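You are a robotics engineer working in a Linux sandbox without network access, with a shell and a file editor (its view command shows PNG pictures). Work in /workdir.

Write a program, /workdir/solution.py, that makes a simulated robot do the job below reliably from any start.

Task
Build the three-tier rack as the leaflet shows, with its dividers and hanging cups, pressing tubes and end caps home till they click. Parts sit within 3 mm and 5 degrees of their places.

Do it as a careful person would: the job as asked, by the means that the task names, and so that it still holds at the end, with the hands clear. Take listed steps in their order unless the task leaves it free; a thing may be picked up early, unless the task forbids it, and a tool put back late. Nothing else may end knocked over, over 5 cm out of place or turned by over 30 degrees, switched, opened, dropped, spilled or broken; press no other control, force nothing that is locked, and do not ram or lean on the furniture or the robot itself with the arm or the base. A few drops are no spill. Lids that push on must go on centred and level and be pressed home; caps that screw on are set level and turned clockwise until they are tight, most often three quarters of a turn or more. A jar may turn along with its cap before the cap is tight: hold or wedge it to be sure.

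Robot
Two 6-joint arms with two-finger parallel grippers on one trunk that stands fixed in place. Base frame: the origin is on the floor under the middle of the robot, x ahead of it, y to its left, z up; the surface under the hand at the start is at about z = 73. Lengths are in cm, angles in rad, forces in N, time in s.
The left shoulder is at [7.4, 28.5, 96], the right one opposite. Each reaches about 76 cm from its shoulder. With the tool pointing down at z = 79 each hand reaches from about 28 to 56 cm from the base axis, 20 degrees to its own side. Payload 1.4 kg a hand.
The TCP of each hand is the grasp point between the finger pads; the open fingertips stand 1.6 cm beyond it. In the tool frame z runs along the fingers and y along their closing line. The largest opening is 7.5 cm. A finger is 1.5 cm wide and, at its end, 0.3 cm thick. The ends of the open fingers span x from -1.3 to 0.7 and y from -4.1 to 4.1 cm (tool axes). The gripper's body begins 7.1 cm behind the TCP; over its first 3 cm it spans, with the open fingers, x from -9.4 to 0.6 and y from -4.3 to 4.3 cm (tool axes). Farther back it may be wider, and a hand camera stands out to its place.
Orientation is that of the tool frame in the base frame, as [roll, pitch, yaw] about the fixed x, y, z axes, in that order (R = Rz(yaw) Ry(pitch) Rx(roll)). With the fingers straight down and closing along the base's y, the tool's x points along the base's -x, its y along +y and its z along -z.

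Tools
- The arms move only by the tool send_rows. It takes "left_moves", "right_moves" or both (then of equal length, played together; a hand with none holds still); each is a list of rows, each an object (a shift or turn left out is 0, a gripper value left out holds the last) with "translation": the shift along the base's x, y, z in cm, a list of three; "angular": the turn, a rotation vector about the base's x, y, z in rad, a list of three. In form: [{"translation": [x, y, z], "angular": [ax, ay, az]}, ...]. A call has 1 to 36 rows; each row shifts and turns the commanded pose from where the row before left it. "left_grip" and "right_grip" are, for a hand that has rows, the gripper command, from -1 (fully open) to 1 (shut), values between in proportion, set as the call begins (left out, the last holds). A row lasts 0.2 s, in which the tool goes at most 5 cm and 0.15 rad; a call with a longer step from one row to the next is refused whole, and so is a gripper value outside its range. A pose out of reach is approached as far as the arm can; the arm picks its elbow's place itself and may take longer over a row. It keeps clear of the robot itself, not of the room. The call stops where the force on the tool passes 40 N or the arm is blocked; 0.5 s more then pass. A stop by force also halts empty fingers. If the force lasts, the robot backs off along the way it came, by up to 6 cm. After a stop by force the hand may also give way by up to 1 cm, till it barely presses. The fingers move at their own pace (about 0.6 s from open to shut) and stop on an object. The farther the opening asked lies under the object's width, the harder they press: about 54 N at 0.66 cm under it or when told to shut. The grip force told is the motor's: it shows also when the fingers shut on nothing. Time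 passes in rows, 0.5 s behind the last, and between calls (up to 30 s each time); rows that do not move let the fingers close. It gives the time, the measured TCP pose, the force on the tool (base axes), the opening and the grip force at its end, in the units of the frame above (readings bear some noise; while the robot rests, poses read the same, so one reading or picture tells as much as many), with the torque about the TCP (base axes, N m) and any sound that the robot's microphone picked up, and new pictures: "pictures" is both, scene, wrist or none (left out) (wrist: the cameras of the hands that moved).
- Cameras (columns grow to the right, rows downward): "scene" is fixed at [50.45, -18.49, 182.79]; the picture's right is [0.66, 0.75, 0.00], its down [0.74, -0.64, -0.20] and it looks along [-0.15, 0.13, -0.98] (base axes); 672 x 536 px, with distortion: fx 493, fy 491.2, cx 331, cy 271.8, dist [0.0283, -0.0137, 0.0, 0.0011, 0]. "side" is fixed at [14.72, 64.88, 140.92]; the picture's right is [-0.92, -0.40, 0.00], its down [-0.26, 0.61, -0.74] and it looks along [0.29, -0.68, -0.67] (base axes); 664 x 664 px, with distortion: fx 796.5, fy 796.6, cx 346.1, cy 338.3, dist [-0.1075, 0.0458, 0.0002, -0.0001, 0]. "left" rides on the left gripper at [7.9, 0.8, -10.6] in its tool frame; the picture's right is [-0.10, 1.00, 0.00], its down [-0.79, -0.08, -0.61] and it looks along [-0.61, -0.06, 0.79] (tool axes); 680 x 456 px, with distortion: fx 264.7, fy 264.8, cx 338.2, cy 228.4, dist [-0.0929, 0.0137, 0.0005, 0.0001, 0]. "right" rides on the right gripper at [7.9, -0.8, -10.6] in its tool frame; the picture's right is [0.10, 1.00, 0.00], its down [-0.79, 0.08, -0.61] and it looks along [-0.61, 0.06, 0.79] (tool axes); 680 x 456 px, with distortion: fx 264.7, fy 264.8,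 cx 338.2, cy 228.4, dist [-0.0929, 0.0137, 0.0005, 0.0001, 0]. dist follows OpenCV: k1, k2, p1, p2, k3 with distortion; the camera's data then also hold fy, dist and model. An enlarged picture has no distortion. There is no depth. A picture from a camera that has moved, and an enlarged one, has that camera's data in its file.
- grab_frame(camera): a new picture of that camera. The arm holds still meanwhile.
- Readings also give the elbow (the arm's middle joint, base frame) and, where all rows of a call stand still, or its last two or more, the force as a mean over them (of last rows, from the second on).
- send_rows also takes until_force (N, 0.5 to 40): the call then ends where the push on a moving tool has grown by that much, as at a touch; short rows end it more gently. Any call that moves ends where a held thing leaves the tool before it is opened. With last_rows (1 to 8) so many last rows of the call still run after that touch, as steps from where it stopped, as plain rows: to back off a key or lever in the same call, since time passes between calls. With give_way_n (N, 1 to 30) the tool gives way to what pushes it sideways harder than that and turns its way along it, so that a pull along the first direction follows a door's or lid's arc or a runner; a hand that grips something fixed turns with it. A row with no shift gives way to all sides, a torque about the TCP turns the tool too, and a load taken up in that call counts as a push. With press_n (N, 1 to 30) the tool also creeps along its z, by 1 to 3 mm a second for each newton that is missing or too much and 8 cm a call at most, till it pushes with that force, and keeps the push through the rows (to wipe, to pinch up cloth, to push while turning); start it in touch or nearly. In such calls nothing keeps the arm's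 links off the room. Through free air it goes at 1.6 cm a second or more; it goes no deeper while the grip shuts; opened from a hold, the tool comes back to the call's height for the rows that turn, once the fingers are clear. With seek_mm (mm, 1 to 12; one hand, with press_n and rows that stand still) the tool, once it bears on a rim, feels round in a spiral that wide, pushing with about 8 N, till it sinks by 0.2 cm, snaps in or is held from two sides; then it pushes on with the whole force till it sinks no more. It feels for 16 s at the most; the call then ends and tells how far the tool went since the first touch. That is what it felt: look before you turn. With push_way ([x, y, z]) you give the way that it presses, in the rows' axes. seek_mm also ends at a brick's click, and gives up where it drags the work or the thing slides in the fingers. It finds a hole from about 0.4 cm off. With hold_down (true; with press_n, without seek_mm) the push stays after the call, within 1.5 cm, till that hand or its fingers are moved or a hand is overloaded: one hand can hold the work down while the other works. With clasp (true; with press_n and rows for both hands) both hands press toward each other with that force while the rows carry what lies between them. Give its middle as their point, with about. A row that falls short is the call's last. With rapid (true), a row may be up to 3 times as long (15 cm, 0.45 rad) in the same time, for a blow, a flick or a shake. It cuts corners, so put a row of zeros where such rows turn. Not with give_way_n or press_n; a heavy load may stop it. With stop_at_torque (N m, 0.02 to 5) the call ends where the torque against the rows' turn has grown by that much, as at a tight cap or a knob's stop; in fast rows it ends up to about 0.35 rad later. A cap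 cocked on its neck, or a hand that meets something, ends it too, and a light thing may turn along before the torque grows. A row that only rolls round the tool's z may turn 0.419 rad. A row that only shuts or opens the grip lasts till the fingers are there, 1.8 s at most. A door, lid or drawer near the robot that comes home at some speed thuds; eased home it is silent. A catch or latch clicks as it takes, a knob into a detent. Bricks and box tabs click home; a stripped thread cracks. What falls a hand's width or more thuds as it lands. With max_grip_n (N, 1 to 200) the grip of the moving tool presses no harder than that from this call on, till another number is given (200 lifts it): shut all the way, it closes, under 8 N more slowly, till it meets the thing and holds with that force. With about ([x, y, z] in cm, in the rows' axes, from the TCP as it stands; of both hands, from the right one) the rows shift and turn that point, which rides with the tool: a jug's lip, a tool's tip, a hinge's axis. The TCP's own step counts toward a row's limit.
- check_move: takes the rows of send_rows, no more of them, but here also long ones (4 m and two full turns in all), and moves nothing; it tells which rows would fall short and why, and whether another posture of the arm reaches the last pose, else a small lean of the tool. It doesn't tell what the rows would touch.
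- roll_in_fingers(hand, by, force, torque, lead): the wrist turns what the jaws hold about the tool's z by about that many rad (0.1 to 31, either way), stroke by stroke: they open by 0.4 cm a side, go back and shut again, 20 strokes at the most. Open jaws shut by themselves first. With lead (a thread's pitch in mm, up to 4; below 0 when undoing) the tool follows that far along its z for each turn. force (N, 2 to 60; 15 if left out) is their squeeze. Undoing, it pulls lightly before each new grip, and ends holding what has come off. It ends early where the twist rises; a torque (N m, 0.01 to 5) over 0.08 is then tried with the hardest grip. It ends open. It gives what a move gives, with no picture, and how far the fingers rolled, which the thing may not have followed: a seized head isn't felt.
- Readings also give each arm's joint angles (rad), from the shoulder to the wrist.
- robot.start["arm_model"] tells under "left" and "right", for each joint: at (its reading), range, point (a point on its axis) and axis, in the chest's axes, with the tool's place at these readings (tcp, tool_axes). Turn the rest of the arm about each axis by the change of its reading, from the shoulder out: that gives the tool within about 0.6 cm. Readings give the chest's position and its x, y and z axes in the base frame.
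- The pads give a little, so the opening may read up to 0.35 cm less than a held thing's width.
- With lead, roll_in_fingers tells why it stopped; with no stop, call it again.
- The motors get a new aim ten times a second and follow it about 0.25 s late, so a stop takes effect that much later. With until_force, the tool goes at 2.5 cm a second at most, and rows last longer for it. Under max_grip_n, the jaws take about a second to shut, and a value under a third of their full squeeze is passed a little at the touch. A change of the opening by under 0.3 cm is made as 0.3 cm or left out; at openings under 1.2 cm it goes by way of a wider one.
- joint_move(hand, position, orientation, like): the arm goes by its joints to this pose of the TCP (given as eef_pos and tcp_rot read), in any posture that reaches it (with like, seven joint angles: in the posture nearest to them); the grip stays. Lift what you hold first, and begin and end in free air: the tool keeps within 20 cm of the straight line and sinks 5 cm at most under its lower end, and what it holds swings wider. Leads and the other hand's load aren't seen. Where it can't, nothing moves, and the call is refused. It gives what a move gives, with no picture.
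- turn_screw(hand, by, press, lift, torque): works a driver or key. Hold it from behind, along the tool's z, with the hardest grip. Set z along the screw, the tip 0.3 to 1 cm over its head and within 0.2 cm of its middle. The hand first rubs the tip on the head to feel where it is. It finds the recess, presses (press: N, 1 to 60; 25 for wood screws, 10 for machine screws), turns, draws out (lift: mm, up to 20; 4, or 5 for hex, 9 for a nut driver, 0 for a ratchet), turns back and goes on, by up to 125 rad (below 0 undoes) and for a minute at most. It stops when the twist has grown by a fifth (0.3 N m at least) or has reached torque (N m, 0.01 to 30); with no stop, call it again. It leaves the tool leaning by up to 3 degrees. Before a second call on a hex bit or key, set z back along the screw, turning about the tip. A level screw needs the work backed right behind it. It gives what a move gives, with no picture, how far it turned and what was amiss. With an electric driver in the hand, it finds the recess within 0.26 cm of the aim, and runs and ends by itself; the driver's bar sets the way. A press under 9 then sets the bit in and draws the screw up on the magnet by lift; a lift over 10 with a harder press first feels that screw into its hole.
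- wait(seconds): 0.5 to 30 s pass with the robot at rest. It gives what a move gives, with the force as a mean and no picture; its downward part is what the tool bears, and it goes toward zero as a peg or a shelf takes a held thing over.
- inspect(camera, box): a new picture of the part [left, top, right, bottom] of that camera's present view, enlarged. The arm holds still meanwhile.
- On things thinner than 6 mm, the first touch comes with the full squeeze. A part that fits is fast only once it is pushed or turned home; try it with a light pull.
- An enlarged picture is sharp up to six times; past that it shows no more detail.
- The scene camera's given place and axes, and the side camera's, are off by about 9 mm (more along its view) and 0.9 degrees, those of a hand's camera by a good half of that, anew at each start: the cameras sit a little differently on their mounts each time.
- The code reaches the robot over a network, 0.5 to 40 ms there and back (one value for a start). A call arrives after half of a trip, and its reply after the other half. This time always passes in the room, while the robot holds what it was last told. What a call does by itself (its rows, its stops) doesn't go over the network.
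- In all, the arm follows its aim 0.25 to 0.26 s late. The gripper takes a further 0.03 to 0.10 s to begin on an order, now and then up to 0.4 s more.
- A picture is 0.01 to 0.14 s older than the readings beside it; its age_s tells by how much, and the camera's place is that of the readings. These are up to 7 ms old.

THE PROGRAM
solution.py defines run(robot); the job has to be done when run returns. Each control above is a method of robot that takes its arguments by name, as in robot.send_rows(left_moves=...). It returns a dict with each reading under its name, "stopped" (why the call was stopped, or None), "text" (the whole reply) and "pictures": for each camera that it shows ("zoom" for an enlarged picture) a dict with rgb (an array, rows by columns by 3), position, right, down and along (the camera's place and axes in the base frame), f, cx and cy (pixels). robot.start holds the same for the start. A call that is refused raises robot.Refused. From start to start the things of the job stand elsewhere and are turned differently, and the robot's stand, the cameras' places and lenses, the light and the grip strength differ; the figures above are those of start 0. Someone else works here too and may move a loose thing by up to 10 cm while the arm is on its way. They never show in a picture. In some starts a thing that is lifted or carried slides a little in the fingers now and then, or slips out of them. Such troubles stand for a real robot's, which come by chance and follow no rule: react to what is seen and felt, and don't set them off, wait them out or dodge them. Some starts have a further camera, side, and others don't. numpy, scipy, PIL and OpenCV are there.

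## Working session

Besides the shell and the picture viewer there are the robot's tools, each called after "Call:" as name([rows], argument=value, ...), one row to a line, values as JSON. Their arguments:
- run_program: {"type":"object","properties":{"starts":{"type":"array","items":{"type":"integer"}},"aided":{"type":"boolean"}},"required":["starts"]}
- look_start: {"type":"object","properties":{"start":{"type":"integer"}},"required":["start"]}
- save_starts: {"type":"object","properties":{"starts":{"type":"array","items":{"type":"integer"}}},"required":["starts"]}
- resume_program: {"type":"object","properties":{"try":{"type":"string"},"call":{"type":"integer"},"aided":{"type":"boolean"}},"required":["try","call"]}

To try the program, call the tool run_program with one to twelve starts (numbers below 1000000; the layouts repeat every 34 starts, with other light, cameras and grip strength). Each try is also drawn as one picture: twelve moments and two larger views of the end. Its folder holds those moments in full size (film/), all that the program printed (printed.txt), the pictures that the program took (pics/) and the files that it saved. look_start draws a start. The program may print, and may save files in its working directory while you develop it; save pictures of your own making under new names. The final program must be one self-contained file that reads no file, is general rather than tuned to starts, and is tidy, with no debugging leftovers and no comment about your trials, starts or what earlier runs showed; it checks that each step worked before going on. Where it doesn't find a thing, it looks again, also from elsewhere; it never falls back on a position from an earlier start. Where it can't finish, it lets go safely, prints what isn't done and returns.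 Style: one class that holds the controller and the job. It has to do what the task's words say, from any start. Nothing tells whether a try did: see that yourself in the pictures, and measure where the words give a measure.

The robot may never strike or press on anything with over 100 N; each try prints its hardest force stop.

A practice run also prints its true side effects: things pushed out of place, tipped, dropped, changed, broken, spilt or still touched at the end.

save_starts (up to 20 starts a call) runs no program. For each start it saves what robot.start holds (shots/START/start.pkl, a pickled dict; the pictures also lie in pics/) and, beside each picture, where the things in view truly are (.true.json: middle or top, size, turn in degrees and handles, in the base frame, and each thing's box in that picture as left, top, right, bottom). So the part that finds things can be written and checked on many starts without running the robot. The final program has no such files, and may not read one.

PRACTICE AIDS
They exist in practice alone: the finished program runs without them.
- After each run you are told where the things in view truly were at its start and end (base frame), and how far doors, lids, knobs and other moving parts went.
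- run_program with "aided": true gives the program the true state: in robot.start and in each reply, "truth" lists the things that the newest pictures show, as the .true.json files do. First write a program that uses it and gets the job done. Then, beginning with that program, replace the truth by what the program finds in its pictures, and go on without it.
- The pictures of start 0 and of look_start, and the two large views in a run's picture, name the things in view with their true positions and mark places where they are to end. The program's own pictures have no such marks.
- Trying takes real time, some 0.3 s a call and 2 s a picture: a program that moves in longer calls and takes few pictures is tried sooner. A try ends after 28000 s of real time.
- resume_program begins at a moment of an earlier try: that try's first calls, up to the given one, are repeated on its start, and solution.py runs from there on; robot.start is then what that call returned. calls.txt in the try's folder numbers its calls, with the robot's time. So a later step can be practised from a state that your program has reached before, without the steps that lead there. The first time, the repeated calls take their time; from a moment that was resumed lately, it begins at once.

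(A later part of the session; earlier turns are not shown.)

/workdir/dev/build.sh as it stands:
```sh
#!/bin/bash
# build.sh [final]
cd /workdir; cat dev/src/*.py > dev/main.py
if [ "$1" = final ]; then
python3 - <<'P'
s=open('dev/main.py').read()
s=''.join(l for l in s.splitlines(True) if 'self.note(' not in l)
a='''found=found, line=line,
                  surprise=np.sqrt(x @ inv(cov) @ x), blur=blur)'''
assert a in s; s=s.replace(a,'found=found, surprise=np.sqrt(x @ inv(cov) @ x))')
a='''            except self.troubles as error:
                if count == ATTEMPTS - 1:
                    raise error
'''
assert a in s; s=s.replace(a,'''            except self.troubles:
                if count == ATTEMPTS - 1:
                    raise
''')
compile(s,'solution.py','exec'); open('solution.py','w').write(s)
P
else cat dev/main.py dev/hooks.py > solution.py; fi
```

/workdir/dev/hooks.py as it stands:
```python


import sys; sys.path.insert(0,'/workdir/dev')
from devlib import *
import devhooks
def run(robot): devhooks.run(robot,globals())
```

```bash
cd /workdir && cp -r dev/src bak/src_033 && echo run > dev/mode.txt && cat dev/src/g_job.py
```

```text
    # ------------------------------------------------------------ choosing grasps and views

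    def effort(self, arm, tools, openings, obstacles):
        """How awkward each tool pose is to come to and to leave; infinite where it can't be done."""
        poses = np.stack([tools, tools @ pose((0, 0, -BACK)), shifted(tools, BACK * UP)])
        q = inverse(arm, poses.reshape(-1, 4, 4)).reshape(3, -1, 6)
        worst = strain(arm, q).max(0)
        cost = np.where((worst < 1 + 0.15 * self.variety) & (abs(q - q[0]).max((0, 2)) < 1), 2 * worst, np.inf)
        points, opening = hand_skin(arm.side)
        for angles in q[:2]:
            good = np.flatnonzero(cost < np.inf)
            for i in np.array_split(good, len(good) // 200 + 1) if len(good) else ():
                hand = points + opening * openings[i, None, None]
                room = self.room(arm, angles[i], hand, obstacles, 0.07 - 0.03 * self.variety)
                cost[i] += np.where(room > 0, 1.5 * np.exp(-room.clip(0) / 0.5), np.inf)
        return cost

    def options(self, arm, part, poses, holds, extra=()):
        """For each pose of a part and each grasp, the least effort of an arm and the tool pose for it."""
        tools = np.array(poses)[:, None] @ part.turns[:, None, None] @ holds.tools
        openings = np.broadcast_to(holds.openings, tools.shape[:3]).ravel()
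        obstacles = self.obstacles(arm, part, other=False) + list(extra)
        cost = self.effort(arm, tools.reshape(-1, 4, 4), openings, obstacles).reshape(tools.shape[:3])
        best = cost.argmin(0), *np.indices(cost.shape[1:])
        return cost[best], tools[best]

    def holds(self, arm, part):
        """The grasps that an arm has or can get on a part, with their effort and their present tool poses."""
        if part.parent is arm:
            return Record(tools=inv(part.local)[None], widths=[arm.width], openings=[arm.opening], costs=np.zeros(1),
                          bars=0, starts=[self.where(arm)])
        (cost,), (starts,) = self.options(arm, part, [self.where(part)], part.grasps)
        cost += part.grasps.costs + self.variety * self.rng.random(len(cost))
        fields = dict(vars(part.grasps), costs=cost, starts=starts)
        return Record(**{name: values[cost < np.inf] for name, values in fields.items()})

    def moves(self, part, goals, seating=True):
        """For each goal, the best way of taking a part there with one grasp; a spare one won't do for seating."""
        best = [Record(cost=np.inf)] * len(goals)
        for arm in [part.parent] if part.parent.bias is not None else self.arms:
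            holds = self.holds(arm, part)
            if len(holds.costs) == 0:
                continue
            costs, tools = self.options(arm, part, goals, holds)
            for k, cost in enumerate(costs + holds.costs + (holds.bars if seating else 0)):
                i = cost.argmin()
                if cost[i] < best[k].cost:
                    best[k] = Record(cost=cost[i], arm=arm, part=part, tool=holds.tools[i], width=holds.widths[i],
                                     opening=holds.openings[i], start=inv(self.where(part)) @ holds.starts[i],
                                     goal=tools[k, i] @ inv(holds.tools[i]))
        return best

    def taking(self, part, extra):
        """The least effort of taking a part where it is, with some more obstacles."""
        return min((self.options(arm, part, [self.where(part)], part.grasps, extra)[0] + part.grasps.costs).min()
                   for arm in self.arms)

    def onward(self, part, spots, goals, bars, extra):
        """The effort of taking a part from each spot to any of the goals; high if that needs a further stop."""
        best = np.full(len(spots), np.inf)
        for arm in self.arms:
            taking = self.options(arm, part, spots, part.grasps, extra)[0] + part.grasps.costs
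            placing = self.options(arm, part, goals, part.grasps, extra)[0].min(0) + bars
            best = np.minimum(best, (taking + np.minimum(placing, 10)).min(1))
        return best

    def spots(self, part, rest, extra):
        """Random poses in which a part can rest on the mat, each with how tight it is there."""
        places = self.rng.uniform(-1, 1, (2000, 3)) * (*MAT, np.pi)
        spots = np.array([pose((x, y, 0), yaw * UP) for x, y, yaw in places]) @ rest
        spots = spots[(abs(carried(spots, part.shape.box)[..., :2]) < np.subtract(MAT, 1)).all((1, 2))]
        spots = self.where(self.table) @ spots
        others = [(self.where(p), p.shape) for p in self.parts if p is not part] + list(extra)
        room = clearance(carried(spots, part.skin[::3]), others, 4).min(1)
        keep = np.flatnonzero(room > np.clip(room.max() - 1, 1, 2.6))[:800 // len(part.turns)]
        return spots[keep], (4 - room[keep]) / 2

    def stopover(self, part, goal=None, extra=()):
        """A move to a free spot on the mat from which the part can go on to the goal, or at least be set up."""
        goals, bars = [] if goal is None else [goal], part.grasps.bars
        for rest in part.rests:
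            spots, costs = self.spots(part, rest, extra)
            moves = self.moves(part, spots, False) if len(spots) else []
            costs += [move.cost for move in moves]
            best = [i for i in np.argsort(costs)[:200 // len(part.turns) + 20] if costs[i] < np.inf]
            costs = costs[best]
            if best and len(goals):
                costs += self.onward(part, spots[best], goals, bars, extra)
            if (costs < np.inf).any():
                return moves[best[costs.argmin()]]
            if np.ndim(bars):
                goals, bars = spots[:60], 0
        if self.variety > 0.8 and part.parent is self.table:
            self.lose(part)
        raise RuntimeError(f"no grasp takes the {part.name} to its place")

    def watch(self, arm, points, busy=()):
        """Takes a hand's camera to where it sees the points, clear of busy shapes and of any holder not yet found."""
        middle, count = points.mean(0), 1500
        if any("holder" in part.name for part in self.missing):
            busy = [*busy, fence(self.where(self.table), (-MAT[0], -MAT[1], 0), (*MAT, 12))]
        bearing = np.arctan2(*(middle - arm.points[0])[1::-1])
        tools = np.array([downward(yaw, tilt) @ pose(turn=(lean, 0, 0)) for yaw, tilt, lean in
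                          self.rng.uniform((bearing - 1.5, -0.3, -0.3), (bearing + 1.5, 1.5, 0.3), (count, 3))])
        sight = self.rng.triangular(20, 20, 48, (count, 1)) * (tools[:, :3, :3] @ unit(np.array([-0.35, 0, 1])))
        tools[:, :3, 3] = middle - sight - tools[:, :3, :3] @ arm.mount[:3, 3]
        tools = np.r_[[self.where(arm)], tools]
        q, obstacles = inverse(arm, tools), self.obstacles(arm) + list(busy)
        good = np.flatnonzero(strain(arm, q) < 0.7)[:600]
        good = good[self.room(arm, q[good], self.bulk(arm), obstacles) > 2.9][:100]
        things = self.obstacles(self.other(arm), other=False) + self.robot_shapes(self.other(arm))
        across = unit(np.cross(middle - self.where(self.other(arm).eye)[:3, 3], UP))
        scores = []
        for i in good:
            back = inv(tools[i] @ arm.eye.local)
            X = apply(back, points)
            own = back @ tools[i], hand_shape(OPEN, arm.side).solids[:8]
            seen = framed(arm.eye.view, X) & ~hidden(X, [own] + [(back @ T, body.solids) for T, body in things])
            scores.append(seen.mean() + 0.4 * abs(across @ unit(middle - inv(back)[:3, 3]))
                          - norm(X.mean(0)) / 100 + (0.1 - self.variety) * (i == 0))
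        return any(i == 0 or self.drive(arm, q[i]) for i in good[np.argsort(scores)[::-1][:3]])

    # ------------------------------------------------------------ handling

    def pick(self, move):
        """Takes the part of a move, unless it is held already."""
        arm, part = move.arm, move.part
        if arm.load is part:
            return
        arm.opening = move.opening
        self.grip(arm, arm.opening)
        self.travel(arm, self.where(part) @ move.start @ pose((0, 0, -BACK)))
        shown = [p for p in self.parts if p is part.parent] + [part]
        for back in (2.5, 0):
            self.loosen(part, (0.1, 0.1, 0.02, 0.003, 0.003, 0.01))
            seen = self.look(arm.eye, *shown)
            if not seen[-1] and back:
                self.lose(part if seen[0] else self.root(part))
                raise RuntimeError(f"the {part.name} is not where it was")
            T = self.where(part) @ move.start @ pose((0, 0, -back))
            if not back:
                self.trim(arm)
            miss = self.glide(arm, T)
        if norm(miss) > 0.7:
            raise RuntimeError(f"the fingers do not get to the {part.name}")
        self.settle(arm, T, np.eye(3), 0.25, 2)
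        miss = (inv(self.where(arm)) @ T)[:3, 3] * (1, 0, 1)
        self.grip(arm, 0)
        if not max(move.width - 0.4, 0.08) < arm.width < move.width + 0.3:
            raise RuntimeError(f"the fingers missed the {part.name}")
        self.put(part, arm, shifted(inv(move.tool), miss), GRIPPED)
        arm.load, arm.hold, part.finder = part, arm.width, None
        self.withdraw(arm)
        self.look(arm.eye, part)

    def release(self, arm, base):
        part, arm.load = arm.load, None
        self.attach(part, base)
        self.loosen(part, (0.1, 0.1, 0.1, 0.02, 0.02, 0.02))
        self.withdraw(arm)

    def shift(self, move):
        """Takes a part to another spot on the mat; one that has turned in the fingers is let go where it touches."""
        self.pick(move)
        arm, part = move.arm, move.part
        self.travel(arm, shifted(move.goal @ inv(part.local), BACK * UP))
        steady, = self.look(arm.eye, part)
        if self.review(self.scene, arm.eye):
            raise RuntimeError("something has been moved")
        if self.glide(arm, shifted(move.goal @ inv(part.local), UP), pace=0.7)[2] < 0.9:
            self.trim(arm)
            self.glide(arm, shifted(move.goal @ inv(part.local), -0.15 * UP), pace=0.3)
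        elif steady:
            self.withdraw(arm)
            raise RuntimeError(f"something is in the {part.name}'s way")
        self.release(arm, self.table)
        self.put(part, self.table, inv(self.where(self.table)) @ move.goal, 2 * np.array(RESTING))
        if not self.look(arm.eye, part)[0]:
            self.lose(part)
            raise RuntimeError(f"the {part.name} is not where it was put")

    def fetch(self, name, goal, favourite=None):
        """The best move of such a part to the goal, after turning it on the mat if need be."""
        def rank(part):
            way = goal[:3, 3] - self.where(part)[:3, 3]
            return norm(way) > 1.5, part is not favourite, norm(way[:2])

        parts = sorted([arm.load for arm in self.arms if arm.load] or self.named(name), key=rank)
        for _ in range(3 * bool(parts)):
            for part in parts:
                move, = self.moves(part, [goal])
                if move.cost < np.inf:
                    return move
            self.shift(self.stopover(parts[0], goal))
        raise RuntimeError(f"no grasp takes the {name} to its place" if parts else f"no {name} is to be found")

    def seated(self, arm, base, seat, way=np.eye(4)):
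        """The tool pose at which the load is in its seat, or at a pose on its way there."""
        return self.where(base) @ seat @ way @ inv(arm.load.local)

    def approach(self, arm, base, seat):
        """Brings the load over its seat, and the other hand's camera to where it sees both."""
        part, other = arm.load, self.other(arm)
        self.travel(arm, shifted(self.seated(arm, base, seat, part.way[0]), 1.8 * UP))
        lowest = part.skin[part.skin[:, 2] < part.skin[:, 2].min() + 2.5]
        points = apply(self.where(base) @ seat @ part.way[0], lowest[self.rng.permutation(len(lowest))[:40]])
        tools = self.seated(arm, base, seat) @ raised(0, -BACK)
        self.grip(other, OPEN)
        self.watch(other, points, [body for q in inverse(arm, tools) for body in self.robot_shapes(arm, q)])

    def line_up(self, arm, base, seat):
        """Looks at the load and its seat from two sides, and moves till the one is over the other."""
        part = arm.load
        mates = [p for p in self.parts if p is base or p.parent is base and p.name.endswith("tube")]
        self.loosen(self.base, (0.1, 0.1, 0, 0, 0, 0.01))
        for _ in range(4):
            seen = np.any([self.look(each.eye, *mates, part) for each in (arm, self.other(arm))], 0)
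            if not seen[:-1].any():
                self.lose(self.base)
                raise RuntimeError("the rack is not where it was")
            if not seen[-1]:
                raise RuntimeError(f"the {part.name} does not show in the fingers")
            T = self.seated(arm, base, seat, part.way[0])
            if norm(gap(T, self.where(arm))[0] * (1, 1, 0.5)) < 0.25:
                return
            if self.glide(arm, T, pace=0.6)[2] > 0.9:
                raise RuntimeError(f"something is in the {part.name}'s way")
            self.trim(arm)

    def lead_in(self, arm, base, seat, aside):
        """Leads the load into its seat, aiming a little aside; tells whether it got past the rim."""
        part = arm.load
        axes = (self.where(base) @ seat)[:3, :part.tight]
        way = [shifted(self.seated(arm, base, seat, step), axes @ aside[:part.tight]) for step in part.way]
        self.settle(arm, way[0], axes)
        for T in way[1:]:
            if self.glide(arm, T, pace=0.3)[2] > 0.7 and T is not way[-1]:
                return False
        for _ in range(5 * (part.name == "cup")):
            for each in self.arms:
                self.look(each.eye, base, part)
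            if self.settle(arm, self.seated(arm, base, seat, part.way[-1]), axes, 0.07):
                break
        return True

    def press(self, arm, base, seat):
        """Pushes the load down, ever harder till it clicks; tells whether it is deep in its seat."""
        part, point, home = arm.load, (self.where(base) @ seat)[:3, 3], self.seated(arm, base, seat)
        down = unit(0.08 * unit((self.where(base)[:3, 3] - point) * (1, 1, 0)) * (part.force > 0) - UP)
        height = gap(home, self.where(arm))[0][2]
        if height < 0.45 and part.name == "cup":
            return True
        arm.sag = np.zeros(6)
        with suppress(RuntimeError):
            for force in np.arange(3, part.force + 4, 2.5):
                self.push(arm, shifted(home, max(height, 0) * UP), point, force * down)
                height = gap(home, self.where(arm))[0][2]
                if self.clicked or height > 0.8 and force > 5 or height < -1.2:
                    break
        self.push(arm, shifted(home, max(height, 0) * UP), point, 2 * self.clicked * down)
        return -1.2 < height < 0.5

    def regrip(self, arm, base, seat):
        """Takes the load higher up while it stands in its seat, lest the fingers bear on the rim."""
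        part = arm.load
        self.grip(arm, arm.opening)
        self.glide(arm, shifted(self.seated(arm, base, seat), 0.55 * UP))
        self.grip(arm, 0)
        self.put(part, arm, inv(self.where(arm)) @ self.where(base) @ seat @ pose(0.15 * UP), GRIPPED)
        if arm.width < arm.hold / 2:
            self.release(arm, base)
            raise RuntimeError(f"the fingers missed the {part.name}")

    def go_home(self, arm, base, seat, aside):
        """One go at setting the load into its seat; tells whether it is home."""
        clicks, self.clicked = arm.load.force > 0, False
        try:
            deep = self.lead_in(arm, base, seat, aside) and self.press(arm, base, seat)
            if deep and clicks and not self.clicked:
                self.note("REGRIP", arm.load.name)
                self.regrip(arm, base, seat)
                self.press(arm, base, seat)
        except RuntimeError:
            if not (clicks and self.clicked and arm.load):
                raise
        return self.clicked if clicks else deep

    def insert(self, arm, base, seat):
        """Sets the load into its seat and lets go; each further go aims farther round it, and against the drift."""
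        part, turn, drift = arm.load, self.rng.uniform(0, 2 * np.pi), np.zeros(2)
        self.approach(arm, base, seat)
        for go in range(5):
            self.line_up(arm, base, seat)
            aside = 0.1 * go ** 0.5 * np.array([np.cos(turn + 2.4 * go), np.sin(turn + 2.4 * go)])
            if self.go_home(arm, base, seat, aside - drift):
                part.done = part.force > 0
                self.release(arm, base)
                if part.done and not self.clicked:
                    part.done = False
                    raise RuntimeError(f"the {part.name} has come loose")
                return
            if not part.force:
                drift += 0.7 * np.clip((inv(self.where(base) @ seat) @ self.where(part))[:2, 3] - aside, -0.3, 0.3)
            self.note("AGAIN", part.name, drift)
            self.glide(arm, shifted(self.seated(arm, base, seat, part.way[0]), 0.8 * UP), pace=0.6)
            self.loosen(part, np.multiply(SLIPPED, 0.3))
        raise RuntimeError(f"the {part.name} does not go in")

    def shows_seated(self, eye, part):
        """Whether a picture shows a part where it is thought to be, and no better askew."""
        view = self.portrait(eye, [part.parent, part])
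        if view is None or not self.refine(view, part.parent):
            return False
        fit, wide = self.fit(view, part), self.fit(view, part, part, ASKEW)
        if fit is None or fit.quality < 0.6 or wide and better(wide, fit) > 0.15:
            return False
        self.update(fit.H, fit.info, fit.pull, fit.floor)
        return True

    def check(self, part, seat, eyes):
        """Makes sure by sight that a part sits in its seat; a cup may also be off along its wall."""
        part.done = False
        self.put(part, part.parent, seat, (0.04, 0.04, 0.04, 0.01, 0.01, 0.005))
        self.cov[part.slot.start, part.slot.start] += 0.06 * (part.name == "cup")
        for arm in [None] + self.arms:
            if arm:
                self.watch(arm, apply(self.where(part), part.skin[::5]))
                eyes = [arm.eye, self.other(arm).eye]
            if any([self.shows_seated(eye, part) for eye in eyes]):
                off = (inv(seat) @ part.local)[0, 3]
                self.note("seated", part.name, eyes[0].name, self.where(part.parent)[1, 0] * np.array([seat[0, 3], off * seat[0, 0]]), gap(seat, part.local)[0][1:])
                if abs(off) > 0.17 + self.variety / 15:
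                    part.lead -= 0.6 * off
                    raise RuntimeError(f"the {part.name} sits {abs(off):.1f} cm beside its place")
                part.done = True
                return
        self.loosen(part, ASKEW)
        if not any([self.look(each.eye, part.parent, part)[1] for each in self.arms]):
            self.lose(part)
        raise RuntimeError(f"the {part.name} does not sit in its place")

    def install(self, name, base, seat, favourite=None):
        """Brings a part of that name into a seat of the base, unless one has clicked in there."""
        part = self.occupant(base, seat)
        if part and part.done:
            return part
        move = self.fetch(name, self.where(base) @ seat, favourite)
        arm, part, seat = move.arm, move.part, inv(self.where(base)) @ move.goal
        self.pick(move)
        self.insert(arm, base, seat @ pose((part.lead, 0, 0)))
        if not part.done:
            self.check(part, seat, [arm.eye, self.other(arm).eye])
        self.put(part, base, seat, SEATED)
        return part

    def recover(self):
        """Gets the hands clear, gives up a grasp that keeps failing, and looks for what is missing."""
        for arm in self.arms:
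            if arm.load and arm.width < arm.hold / 2:
                self.lose(arm.load)
                arm.load = None
            if self.room(arm, (arm.q + arm.bias)[None], self.bulk(arm), self.obstacles(arm))[0] < 1.2:
                with suppress(RuntimeError):
                    self.withdraw(arm)
            if arm.load and arm.load.name != "divider" and self.variety > 1:
                with suppress(RuntimeError):
                    self.shift(self.stopover(arm.load))
        self.review(self.scene, *(arm.eye for arm in self.arms))
        self.search_everywhere()
        if self.base in self.missing and self.base.done:
            raise RuntimeError("the rack is not to be found")

    def attempt(self, step, *args):
        """Runs a step; after trouble it recovers and tries again, with more and more variety."""
        for count in range(ATTEMPTS):
            self.variety = 2 * count / ATTEMPTS
            try:
                if count:
                    self.recover()
                return step(*args)
            except self.troubles as error:
                self.note("TROUBLE", repr(error))
                if count == ATTEMPTS - 1:
                    raise error

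    # ------------------------------------------------------------ the job

    def named(self, name):
        return [part for part in self.parts if part.name == name and not part.done]

    def choose_site(self):
        """Where on the mat's near side the rack stands free and both arms reach its top."""
        mat = self.where(self.table)
        sites = np.array([pose((max(mat[0, 3] - MAT[0] + 7.5, 34), y, mat[2, 3]), np.pi / 2 * UP)
                          for y in mat[1, 3] + np.arange(-30, 30)])
        others = [(self.where(part), part.shape) for part in self.parts if part.name not in ("cream tray", "cup")]
        room = clearance(carried(sites, self.base.skin[::3]), others, 5).min(1)
        return sites[(abs(sites[:, 1, 3] + 1) + 2 * np.exp(3 - room)).argmin()]

    def clear_site(self, site):
        """Moves loose parts away that the rack would hem in, and sets up a fallen cup while there is room."""
        rack = [fence(site, (-11, -6.4, 0), (11, 6.4, 3 * TRAY_HEIGHT + 18.5))]
        top = site @ pose((0, 0, 2 * TRAY_HEIGHT + 17.5))
        goals = {"cup": top @ HOOKS[0], "cap": top @ pose((*SOCKETS[-1], TRAY_HEIGHT))}
        for arm in self.arms:
            if arm.load:
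                self.shift(self.stopover(arm.load, extra=rack * (arm.load is not self.base)))
        for part in self.named("cup") + [cap for cap in self.named("cap") if cap.parent is self.table]:
            free, hemmed = (self.taking(part, extra) for extra in ([], rack))
            near = clearance(apply(self.where(part), part.skin), rack).min() < 1.7
            fallen = part.name == "cup" and self.where(part)[2, 2] < 0.9 and free < np.inf
            if fallen or near and not self.base.done or hemmed > free + (1.5 if self.base.done else 0.3):
                self.shift(self.stopover(part, goals[part.name], rack))

    def lay_base(self):
        site = self.choose_site()
        self.clear_site(site)
        self.shift(self.fetch("cream tray", site))
        self.base.done = True

    def install_lying(self, name, base, seats):
        """Brings each such part that lies on the mat to the seat that is easiest for it."""
        for part in self.named(name):
            if part.parent is self.table:
                free = [seat for seat in seats if not self.occupant(base, seat)]
                costs = [move.cost for move in self.moves(part, self.where(base) @ free)]
                if min(costs) < np.inf:
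                    self.attempt(self.install, name, base, free[np.argmin(costs)], part)

    def merge_top(self, tray):
        """Makes one shape of the top tray, its caps and the tubes under it, which fits more surely."""
        posts = [part for part in self.parts if part.name in ("cap", "blue tube")]
        pieces = [(self.relative(part, tray)[0][:3, 3], part.shape) for part in [tray] + posts]
        tray.shape = shape([body.edges + np.r_[place, np.zeros(7), place] for place, body in pieces],
                           *(s.points + place for place, body in pieces for s in body.solids))
        self.parts = [part for part in self.parts if part not in posts]

    def check_cups(self, tray, seats):
        """Checks both cups from above with the hands clear; one that was found off its place is hung anew."""
        cups = [self.install("cup", tray, seat) for seat in seats]
        for arm in self.arms:
            self.park(arm)
        for cup, seat in zip(cups, seats):
            self.check(cup, seat, [self.scene])

    def build(self):
        """The leaflet's steps in their order."""
        self.attempt(self.survey)
        self.attempt(self.count_parts)
        self.attempt(self.lay_base)
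        self.attempt(self.clear_site, self.where(self.base))
        base = self.base
        for ribs, post, length, tray in (((-2.7, 2.7), "white tube", 10, "green tray"),
                                         ([0], "blue tube", 7.5, "pink tray"), ([0], "cap", 0, None)):
            for x in ribs:
                self.attempt(self.install, "divider", base, pose((x, 0, TRAY_FLOOR)))
            seats = [pose((*socket, TRAY_HEIGHT)) for socket in SOCKETS]
            shoulder = self.arms[post != "white tube"].points[0]
            self.install_lying(post, base, seats)
            for seat in sorted(seats, key=lambda seat: -norm((self.where(base) @ seat)[:3, 3] - shoulder)):
                self.attempt(self.install, post, base, seat)
            if tray:
                base = self.attempt(self.install, tray, base, pose((0, 0, TRAY_HEIGHT + length)))
        self.merge_top(base)
        seats = pose(turn=np.pi * UP * (self.where(base)[0, 1] > 0)) @ HOOKS
        for seat in seats:
            self.attempt(self.install, "cup", base, seat)
        self.attempt(self.check_cups, base, seats)

    def lower(self, arm):
        """Lowers the load till it touches something, and lets go."""
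        T = self.where(arm)
        height = apply(T, self.bulk(arm))[:, 2].min() - self.where(self.table)[2, 3]
        aims = self.aim_for(arm, np.array([shifted(T, -depth * UP) for depth in np.linspace(0, height, 36)]))
        with suppress(RuntimeError):
            self.send(arm, aims[strain(arm, aims) < strain(arm, aims[0]) + 1.3], until_force=10)
        self.release(arm, self.table)

    def finish(self):
        """Lays down what a hand still holds, on a free spot if it can, and takes both hands aside."""
        for arm in self.arms:
            with suppress(*self.troubles):
                if arm.load:
                    self.shift(self.stopover(arm.load))
            with suppress(*self.troubles):
                if arm.load:
                    self.lower(arm)
        for arm in self.arms:
            with suppress(*self.troubles):
                self.park(arm)

    def run(self):
        try:
            self.build()
        except self.troubles as error:
            undone = [part.name for part in self.nodes if part.name in self.kit and "holder" not in part.name
                      and not part.done]
            print(f"Stopped, as {error}. Not in place: {', '.join(undone)}.")
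        self.finish()


def run(robot):
    RackBuilder(robot).run()
```

```bash
cd /workdir && cat dev/src/e_core.py
```

```text
# ---------------------------------------------------------------- the controller and the job

REACH = np.array([45, 45, 35, 25, 20, 14])
STIFFNESS = np.array([8000, 8000, 8000, 1000, 1000, 1000])
STILL = {"translation": [0, 0, 0]}
OPEN, BACK, LIFT = 7.5, 6.0, 4.0
ATTEMPTS = 7
RESTING = 0.2, 0.2, 0.01, 0.002, 0.002, 0.02
GUESSED = 0.4, 0.4, 0.02, 0.004, 0.004, 0.1
SHIFTED = 0.8, 0.8, 0.1, 0.005, 0.005, 0.1
LEANING = 0.6, 0.6, 0.8, 0.1, 0.1, 0.06
GRIPPED = 0.25, 0.03, 0.25, 0.008, 0.04, 0.008
SLIPPED = 0.5, 0.02, 0.5, 0.005, 0.1, 0.005
ASKEW = 0.5, 0.5, 0.5, 0.06, 0.06, 0.06
IN_HOLDER = 0.08, 0.08, 0.02, 0.005, 0.005, 0.005
SEATED = 0.02, 0.02, 0.02, 0.005, 0.005, 0.005


class RackBuilder:
    """Trouble in a step is raised as RuntimeError; the step is then tried anew."""

    def __init__(self, robot):
        self.robot, self.reading, self.clicked = robot, robot.start, False
        self.troubles = RuntimeError, ValueError, robot.Refused
        self.rng = np.random.default_rng(0)
        self.nodes, self.cov = [], np.zeros((0, 0))
        self.kit, self.parts = kit(), []
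        self.missing = [self.node(np.eye(4), np.zeros(6), name=name, tint=tint, done=False, cargo=[], lead=0, **fields)
                        for name, (count, tint, fields) in self.kit.items() for _ in range(count)]
        self.base, = (part for part in self.missing if part.name == "cream tray")
        self.variety, self.hints = 0, {name: [] for name in self.kit}
        self.trunk = np.eye(4), shape([], corners((-15, -44, 76), (15.1, 44, 90)), corners((-6, -4, 90), (4, 4, 170)))
        self.fences = [fence(np.eye(4), (15, -80, 0), (90, 80, 14))]
        self.table = self.node(pose(TABLE * UP), np.zeros(6), name="mat", shape=shape(
            [loft(block(*MAT, -0.3, 0)[1:], 1.0)], corners((-200, -200, -20), (200, 200, 0))))
        self.arms = [self.new_arm(name) for name in ("left", "right")]
        scene = robot.start["pictures"]["scene"]
        self.scene = self.node(camera_pose(scene), (0.6, 0.6, 1.2, 0.012, 0.012, 0.012),
                               name="scene", view=lens(scene))

    def new_arm(self, name):
        arm = self.node(np.eye(4), np.zeros(6), **vars(arm_model(self.robot.start, name)))
        arm.q = arm.aim = self.joints(arm)
        arm.sag = np.zeros(6)
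        arm.bias, arm.bias_slot = np.zeros(6), self.grow((0.015, 0.015, 0.015, 0.03, 0.05, 0.05))
        picture = self.robot.start["pictures"][name]
        arm.mount = inv(forward(arm, arm.q)) @ camera_pose(picture)
        arm.eye = self.node(arm.mount, (0.3, 0.3, 0.6, 0.006, 0.006, 0.006), arm, name=name, view=lens(picture))
        arm.width = arm.opening = self.reading[name + "_width"]
        arm.load = None
        arm.limbs = limb_shapes(arm)
        arm.skins = [skin(limb.points, 4) for limb in arm.limbs]
        return arm

    def other(self, arm):
        return self.arms[arm is self.arms[0]]

    # ------------------------------------------------------------ the estimate

    def grow(self, spread):
        """Adds six states to the filter."""
        n = len(self.cov)
        self.cov = np.pad(self.cov, (0, 6))
        self.cov[n:, n:] = np.diag(np.square(spread))
        return slice(n, n + 6)

    def node(self, local, spread, parent=None, **fields):
        """An uncertain pose, local to a parent; its states are a twist in its own axes."""
        self.nodes.append(Record(local=local, parent=parent, slot=self.grow(spread), bias=None, **fields))
        return self.nodes[-1]

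    def where(self, node):
        if node is None:
            return np.eye(4)
        base = self.where(node.parent) if node.bias is None else forward(node, node.q + node.bias)
        return base @ node.local

    def rates(self, node):
        """A node's twist in the base frame per unit of each state."""
        if node is None:
            return np.zeros((6, len(self.cov)))
        J = self.rates(node.parent)
        J[:, node.slot] = adjoint(self.where(node))
        if node.bias is not None:
            J[:, node.bias_slot] = joint_rates(node, node.q + node.bias)
        return J

    def relative(self, node, other):
        """A node's pose in another's axes, and its twist there per unit of each state."""
        T = self.where(node)
        return inv(self.where(other)) @ T, adjoint(inv(T)) @ (self.rates(node) - self.rates(other))

    def update(self, H, info, pull, floor):
        """Takes in what is known of the twist H @ states, and trusts it no finer than floor."""
        gain = self.cov @ H.T @ inv(np.eye(6) + info @ (H @ self.cov @ H.T + floor))
        step = gain @ pull
        self.cov -= gain @ info @ H @ self.cov
        self.cov = (self.cov + self.cov.T) / 2
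        for node in self.nodes:
            node.local = node.local @ pose(*step[node.slot].reshape(2, 3))
        for arm in self.arms:
            arm.bias = arm.bias + step[arm.bias_slot]

    def doubt(self, node, spread):
        """A covariance from spreads along the tool's axes, or the base's about the node's middle."""
        T, arm = self.where(node), node.parent or node
        axes = pose(apply(T, node.shape.centre)) if arm.bias is None else self.where(arm)
        A = adjoint(inv(T) @ axes) * spread
        return A @ A.T

    def loosen(self, node, spread, keep=1.0):
        self.cov[node.slot] *= keep
        self.cov[:, node.slot] *= keep
        self.cov[node.slot, node.slot] += self.doubt(node, spread)

    def attach(self, node, parent):
        """From now on the node rides with this parent."""
        node.local, H = self.relative(node, parent)
        node.parent = parent
        F = np.eye(len(self.cov))
        F[node.slot] = H
        self.cov = F @ self.cov @ F.T

    def put(self, node, parent, local, spread):
        """Forgets the node's past and starts from a new pose."""
        node.parent, node.local = parent, local
        self.loosen(node, spread, keep=0)

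    def follow(self, arm, q):
        """Takes new joint readings; the farther the arm has gone, the less its last small error holds."""
        way = norm(REACH * (q - arm.q))
        if way > 0.01:
            keep = 0.97 * np.exp(-way / 40)
            arm.q, arm.local = q, pose(*keep * twist(arm.local).reshape(2, 3))
            spread = np.sqrt(1 - keep ** 2) * np.repeat((0.15, 0.005), 3)
            self.loosen(arm, spread, keep)

    # ------------------------------------------------------------ looking

    def robot_shapes(self, arm, q=None):
        """The (pose, shape) pairs of an arm, with its hand last."""
        q = arm.q + arm.bias if q is None else q
        hand = forward(arm, q) @ arm.local, hand_shape(round(arm.width, 1), arm.side)
        return list(zip(links(arm.screws, q)[1:4], arm.limbs)) + [hand]

    def blockers(self, eye, but=None):
        """What may hide things from a camera, as (pose in its axes, solids)."""
        things = [(self.where(part), part.shape.solids) for part in self.parts if part is not but]
        things.append((self.trunk[0], self.trunk[1].solids[:1]))
        for arm in self.arms:
            shapes = [(T, body.solids) for T, body in self.robot_shapes(arm)]
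            things += [(shapes[-1][0], shapes[-1][1][:-2])] if arm.eye is eye else shapes
        back = inv(self.where(eye))
        return [(back @ T, solids) for T, solids in things]

    def picture(self, eye, points=None):
        """A new picture, enlarged to show the points; None if they are out of view."""
        if points is None:
            reply = self.robot.grab_frame(camera=eye.name)
        else:
            X, size = apply(inv(self.where(eye)), points), eye.view.size
            u = project(eye.view, X[X[:, 2] > 2]).clip(0, size)
            if len(u) == 0 or np.ptp(u, axis=0).min() < 2:
                return None
            least = max(1 / 6, 0.028 * eye.view.f[0] / X[:, 2].mean())
            half = size / 2 * min(max(*np.ptp(u, axis=0) / size, least), 1)
            middle = np.clip((u.min(0) + u.max(0)) / 2, half, size - half)
            reply = self.robot.inspect(camera=eye.name, box=np.r_[middle - half, middle + half].astype(int).tolist())
        picture, = reply["pictures"].values()
        if eye.parent is not None:
            self.follow(eye.parent, inverse(eye.parent, camera_pose(picture) @ inv(eye.parent.mount)))
        return Record(eye=eye, shown=[], **vars(lens(picture)))

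    def fit(self, view, part, loose=None, spread=0):
        """Fits a part to a picture, with more doubt about a loose node, without changing the estimate.

        A part's apparent size tells little about its distance.
        """
        prior, H = self.relative(part, view.eye)
        _, width, length = np.sort(np.ptp(part.shape.box, axis=0))
        ray = np.r_[part.shape.centre - inv(prior)[:3, 3], 0, 0, 0] * 0.06 / width
        floor = np.diag(np.repeat((0.012, 0.02 / length), 3) ** 2) + np.outer(ray, ray)
        cov = H @ self.cov @ H.T + floor
        if loose:
            cov += H[:, loose.slot] @ self.doubt(loose, spread) @ H[:, loose.slot].T
        others, sight = self.blockers(view.eye, part), unit(apply(prior, part.shape.centre))

        def blockers(T):
            farther = pose(sight * (sight @ gap(prior, T)[0]))
            return [(T, part.shape.solids)] + [(farther @ other, solids) for other, solids in others]

        fit = fit_shape(view, prior, cov, part.shape.edges, self.where(part)[2, :3], blockers)
        return fit and Record(H=H, floor=floor, **vars(fit))

    def widen(self, view, part, fit, loose, spread, gain):
        """Weighs a poor fit against one with more doubt about a loose node; the doubt stays if that one wins."""
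        wide = (fit.quality < 0.8 or fit.surprise > 4) and self.fit(view, part, loose, spread)
        if wide and wide.quality > 0.6 and better(wide, fit) > gain - 0.1 * (fit.surprise > 4):
            self.loosen(loose, spread)
            return wide
        return fit

    def may_lean(self, root):
        """Whether a part may have come to lie on something, as after a fall."""
        return self.variety > 0 and not root.done and not root.name.endswith("holder")

    def refine(self, view, part):
        """Updates the estimate if the part shows about where it should, and tells whether it did."""
        own = part.parent is view.eye.parent
        fit = None if own and part.name == "divider" else self.fit(view, part)
        if fit is None:
            return False
        if part.parent in self.arms:
            fit = self.widen(view, part, fit, part, SLIPPED, 0.2 if own and part.force else 0.08)
        elif part.parent not in view.shown:
            root = self.root(part)
            fit = self.widen(view, part, fit, root, SHIFTED, 0.08)
            if self.may_lean(root):
                fit = self.widen(view, part, fit, root, LEANING, 0.15)
        if fit.quality < 0.54 - 0.06 * self.variety or fit.surprise > 7:
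            return False
        self.update(fit.H, fit.info, fit.pull, fit.floor)
        view.shown.append(part)
        return True

    def portrait(self, eye, parts, margin=1.5):
        """One picture of the parts."""
        points = np.vstack([apply(self.where(part), part.shape.box) for part in parts])
        return self.picture(eye, (points[:, None] + corners([-margin] * 3, [margin] * 3)).reshape(-1, 3))

    def look(self, eye, *parts, margin=1.5):
        """Looks at the parts; tells of each whether it showed."""
        view = self.portrait(eye, parts, margin)
        return [view is not None and self.refine(view, part) for part in parts]

    def see_fingers(self, arm):
        """Finds how a hand's camera sits from the fingers' outline."""
        view = self.picture(arm.eye)
        prior, H = self.relative(arm, arm.eye)
        floor = np.diag(np.square((0.05, 0.025, 0.05, 0.01, 0.01, 0.01)))
        fit = fit_shape(view, prior, H @ self.cov @ H.T, finger_edges(arm.width), np.zeros(3), lambda T: [])
        if fit is None or fit.quality < 0.7:
            return False
        self.update(H, fit.info, fit.pull, floor)
        return True

    # ------------------------------------------------------------ planning

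    def obstacles(self, arm, but=None, other=True):
        """What an arm has to keep off, as (pose, shape) pairs."""
        things = [(self.where(part), part.shape) for part in self.parts + [self.table]
                  if part.parent is not arm and part is not but]
        things += [self.trunk] + [(self.where(self.table) @ T, body) for T, body in self.fences]
        return things + (self.robot_shapes(self.other(arm)) if other else [])

    def bulk(self, arm):
        """Points on the hand and on its load, in tool axes."""
        points, opening = hand_skin(arm.side)
        load = [apply(arm.load.local, arm.load.skin)] if arm.load else []
        return np.vstack([points + opening * arm.width] + load)

    def room(self, arm, q, hand, obstacles, margin=0.0):
        """The clearance of an arm at each of the true joint angles q.

        With margin, a point loses that share of its distance from the fingertips.
        """
        moved = links(arm.screws, q)
        upper = arm.skins[0][arm.skins[0][:, 2] > arm.points[1, 2] + 8]
        tools = moved[5] @ arm.home
        points = [carried(T, p) for T, p in zip(moved[1:4], [upper] + arm.skins[1:])]
        points = np.concatenate(points + [carried(tools, hand)], 1)
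        room = clearance(points, obstacles)
        if margin:
            room -= margin * np.clip(norm(points - tools[:, None, :3, 3], axis=-1) - 2.5, 0, 15)
        rear = hand_skin(arm.side)[0]
        own = clearance(carried(inv(moved[1]) @ tools, rear[rear[:, 2] < -9]), [(np.eye(4), arm.limbs[0])], 4.5)
        return np.minimum(room.min(1), own.min(1) - 1.5)

    def route(self, arm, goal):
        """Joint angles between which straight moves lead clear of everything to the goal, or None."""
        hand, obstacles = self.bulk(arm), self.obstacles(arm)
        ends = np.array([arm.q + arm.bias, goal])
        T = forward(arm, ends)
        near = [shifted(E, way * d) for E in T for d in (2, 5, 9, 14)
                for way in (UP, -E[:3, 2], UP - E[:3, 2], (-1, 0, 0.3) * np.ones(3))]
        spots = np.r_[ends, inverse(arm, np.array(near))]
        for count in (20, 80, 250, 500):
            mix = ends[0] + self.rng.uniform(-0.2, 1.2, (count, 1)).clip(0, 1) * (goal - ends[0])
            noise = self.rng.normal(size=mix.shape) * self.rng.uniform(0.05, min(0.1 + count / 400, 0.6), (count, 1))
            high = forward(arm, mix + noise)
            high[:, :3, 3] += self.rng.uniform((-8, 0, 0), (2, 0, 22), (count, 3))
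            spots = np.r_[spots, inverse(arm, high)]
            room = self.room(arm, spots, hand, obstacles)
            keep = (np.arange(len(spots)) < 2) | ((strain(arm, spots) < 1) & (room > 1.2))
            spots, room = spots[keep], room[keep]
            way = norm(REACH * (spots[:, None] - spots), axis=-1)
            cost = way * (1 + way * count / 5000) + 10 + 4 * (6 - room[:, None] - room)
            free = np.zeros(way.shape, bool)
            for _ in range(100 + count):
                before = dijkstra(cost, indices=1, return_predecessors=True)[1]
                path = [0]
                while path[-1] > 1 or len(path) == 1:
                    path.append(before[path[-1]])
                if path[-1] < 0:
                    break
                for a, b in zip(path, path[1:]):
                    if not free[a, b]:
                        t = np.linspace(0, 1, int(way[a, b] / 2.5) + 3)[1:-1]
                        need = np.minimum(room[a] + 0.1 * t * way[a, b], room[b] + 0.1 * (1 - t) * way[a, b])
                        q = spots[a] + t[:, None] * (spots[b] - spots[a])
                        free[a, b] = (self.room(arm, q, hand, obstacles) > np.minimum(need - 0.4, 2.3)).all()
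                    if not free[a, b]:
                        cost[a, b] = cost[b, a] = np.inf
                        break
                else:
                    return spots[path[1:]]
        return None

    # ------------------------------------------------------------ moving

    def joints(self, arm):
        return np.array(self.reading[arm.name + "_joint angles"])[JOINTS]

    def take_reading(self, reading):
        self.reading = reading
        for sound in re.findall("snap|click|pop", str(reading.get("heard"))):
            self.clicked = sound != "pop"
        for arm in self.arms:
            arm.width = reading[arm.name + "_width"]
            if abs(self.joints(arm) - arm.q).max() > 0.004:
                self.follow(arm, self.joints(arm))

    def rows(self, arm, aims):
        T = forward(arm, np.vstack([arm.aim, aims]))
        return [{"translation": shift.tolist(), "angular": turn.tolist()} for shift, turn in map(gap, T, T[1:])]

    def allowed(self, arm, aims):
        """Whether the robot itself would follow a run of joint angles."""
        rows = self.rows(arm, aims[::-1][::len(aims) // 36 + 1][::-1])
        with suppress(self.robot.Refused):
            return "short" not in self.robot.check_move(**{arm.name + "_moves": rows})["text"]
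        return True

    def send(self, arm, aims, rest=0, **options):
        """Commands a run of joint angles as rows."""
        rows = self.rows(arm, aims) + [STILL] * rest
        for k in range(0, len(rows), 36):
            self.take_reading(self.robot.send_rows(**{arm.name + "_moves": rows[k:k + 36]}, **options))
            self.follow(arm, self.joints(arm))
            if self.reading["stopped"] or "out of reach" in self.reading["text"]:
                self.halt(arm, self.reading["stopped"] or "out of reach")
            arm.aim = np.array(aims[:k + 36][-1])

    def halt(self, arm, reason):
        """After a move that fell short, aims the arm at where it is."""
        arm.aim, arm.sag = self.joints(arm), np.zeros(6)
        position, orientation, like = (list(self.reading[arm.name + key])
                                       for key in ("_eef_pos", "_tcp_rot", "_joint angles"))
        with suppress(self.robot.Refused):
            self.take_reading(self.robot.joint_move(hand=arm.name, position=position,
                                                    orientation=orientation, like=like))
        raise RuntimeError(f"the {arm.name} arm was stopped ({reason})")

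    def legs(self, arm, path, speed=1.0):
        """Rows of joint angles through the path, easing in and out of each leg."""
        aims = []
        for a, b in zip([arm.aim, *path], path):
            T = forward(arm, np.linspace(a, b, 21))
            steps = norm(list(map(gap, T, T[1:])), axis=-1).max(0) * 20
            count = int(max(steps / (4.5, 0.135)) * np.pi / 2 / speed) + 2
            aims.append(a + (1 - np.cos(np.linspace(0, np.pi, count + 1)[1:, None])) / 2 * (b - a))
        return np.vstack(aims)

    def aim_for(self, arm, T):
        """The joint readings at which the tool truly has pose T."""
        return inverse(arm, T @ inv(arm.local)) - arm.bias

    def drive(self, arm, q):
        """Goes round everything to the true joint angles q; tells whether there was a way."""
        for _ in range(3):
            path = self.route(arm, q)
            if path is None:
                return False
            aims = self.legs(arm, path - arm.bias)
            if self.allowed(arm, aims):
                break
        else:
            return False
        arm.sag = np.zeros(6)
        self.send(arm, aims, rest=1)
        if abs(arm.aim - arm.q).max() > 0.07:
            self.halt(arm, "it fell short")
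        if arm.load:
            self.loosen(arm.load, np.multiply(SLIPPED, 0.2))
        return True

    def travel(self, arm, T):
        """Goes to the tool pose T; an idle arm in the way makes room."""
        q, other = inverse(arm, T), self.other(arm)
        if other.load is None and self.room(arm, q[None], self.bulk(arm), self.robot_shapes(other))[0] < 2.9:
            self.park(other)
        if not (self.drive(arm, q) or other.load is None and self.park(other) and self.drive(arm, q)):
            raise RuntimeError(f"the {arm.name} arm finds no free way")

    def park(self, arm):
        """Takes an arm aside; tells whether it moved."""
        q = inverse(arm, shifted(downward(1.15 * arm.side, 0.35), (20, 60 * arm.side, 102)))
        return abs(q - arm.bias - arm.q).max() > 0.1 and self.drive(arm, q)

    def glide(self, arm, *poses, pace=1.0):
        """Goes straight through tool poses; tells how far the tool ends from the last."""
        path = [forward(arm, arm.aim - arm.sag + arm.bias) @ arm.local]
        for T in poses:
            start, (shift, turn) = path[-1], gap(path[-1], T)
            count = int(max(norm(shift), 15 * norm(turn)) / pace) + 1
            path += [shifted(pose(turn=turn * t) @ shifted(start, -start[:3, 3]), start[:3, 3] + shift * t)
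                     for t in np.linspace(0, 1, count + 1)[1:]]
        aims = self.aim_for(arm, np.array(path[1:]))
        if strain(arm, aims).max() > 1.4:
            raise RuntimeError(f"the {arm.name} arm does not reach that far")
        self.send(arm, aims + arm.sag, rest=1)
        return gap(poses[-1], self.where(arm))[0]

    def withdraw(self, arm):
        """Lifts a load clear, or opens the fingers a little and draws them back, as far as the arm can."""
        if not arm.load:
            self.grip(arm, max(arm.opening, arm.width))
        T, arm.sag = self.where(arm), np.zeros(6)
        way = LIFT * UP if arm.load else -BACK * T[:3, 2]
        poses = np.array([shifted(T, share * way) for share in np.linspace(1, 0, 9)])
        self.glide(arm, poses[np.maximum(strain(arm, self.aim_for(arm, poses)), 1.3).argmin()])

    def trim(self, arm):
        """From now on, aims beyond the goal by what the joints now fall short."""
        arm.sag = np.clip(arm.aim - arm.q, -0.03, 0.03)

    def settle(self, arm, T, axes, within=0.09, goes=6):
        """Corrects the aim till the tool, or its load, is close to where pose T has it along the given axes.

        Tells whether it was there already.
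        """
        held = arm.load.local if arm.load else np.eye(4)
        for go in range(goes):
            error = axes @ axes.T @ gap(T @ held, self.where(arm) @ held)[0]
            if norm(error) < within:
                return go == 0
            arm.sag = arm.sag + self.aim_for(arm, T) - self.aim_for(arm, shifted(T, 0.8 * error))
            self.glide(arm, T)
        return False

    def push(self, arm, T, point, force):
        """Strains the soft joints so that the tool, held at pose T, exerts a force at a point."""
        q = self.aim_for(arm, T)
        torque = joint_rates(arm, q + arm.bias).T @ np.r_[force, np.cross(point, force)]
        self.send(arm, self.legs(arm, [q + torque / STIFFNESS], 0.7), rest=1)

    def grip(self, arm, width):
        if width == 0 or abs(min(width, OPEN) - arm.width) > 0.15:
            self.send(arm, [arm.aim], **{arm.name + "_grip": 1 - min(width, OPEN) / 3.75})
```

```bash
cd /workdir && cat /tmp/t1.py; dev/build.sh; timeout 500 python3 /tmp/t1.py 2>&1 | tail -30
```

```text
import sys; sys.path.insert(0,'/workdir/dev')
from replay import *
import main as M
b,G=replay('/workdir/runs/033_start220',94)
b=modern(b); b.hints={}
cups=b.named('cup'); cup=[c for c in cups if b.where(c)[2,2]<.9][0]
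site=b.choose_site(); rack=[M.fence(site,(-11,-6.4,0),(11,6.4,3*M.TRAY_HEIGHT+18.5))]; top=site@M.pose((0,0,2*M.TRAY_HEIGHT+17.5))
for k in range(3):
    m=b.stopover(cup,top@M.HOOKS[0],rack); print(m.arm.name,m.cost,M.twist(m.goal),m.goal[2,2])
    b.put(cup,b.table,np.linalg.inv(b.where(b.table))@m.goal,M.RESTING)
right 3.5786875189192653 [58.03 -5.04 75.06  1.56 -0.17 -0.17] 1.910276818842121e-17
right 4.673140457300244 [57.16 -4.09 75.06  1.57 -0.   -0.  ] 1.910276818842121e-17
right 4.413049920461006 [55.24 -4.51 75.06  1.57 -0.   -0.  ] -2.6101112126760685e-19
```

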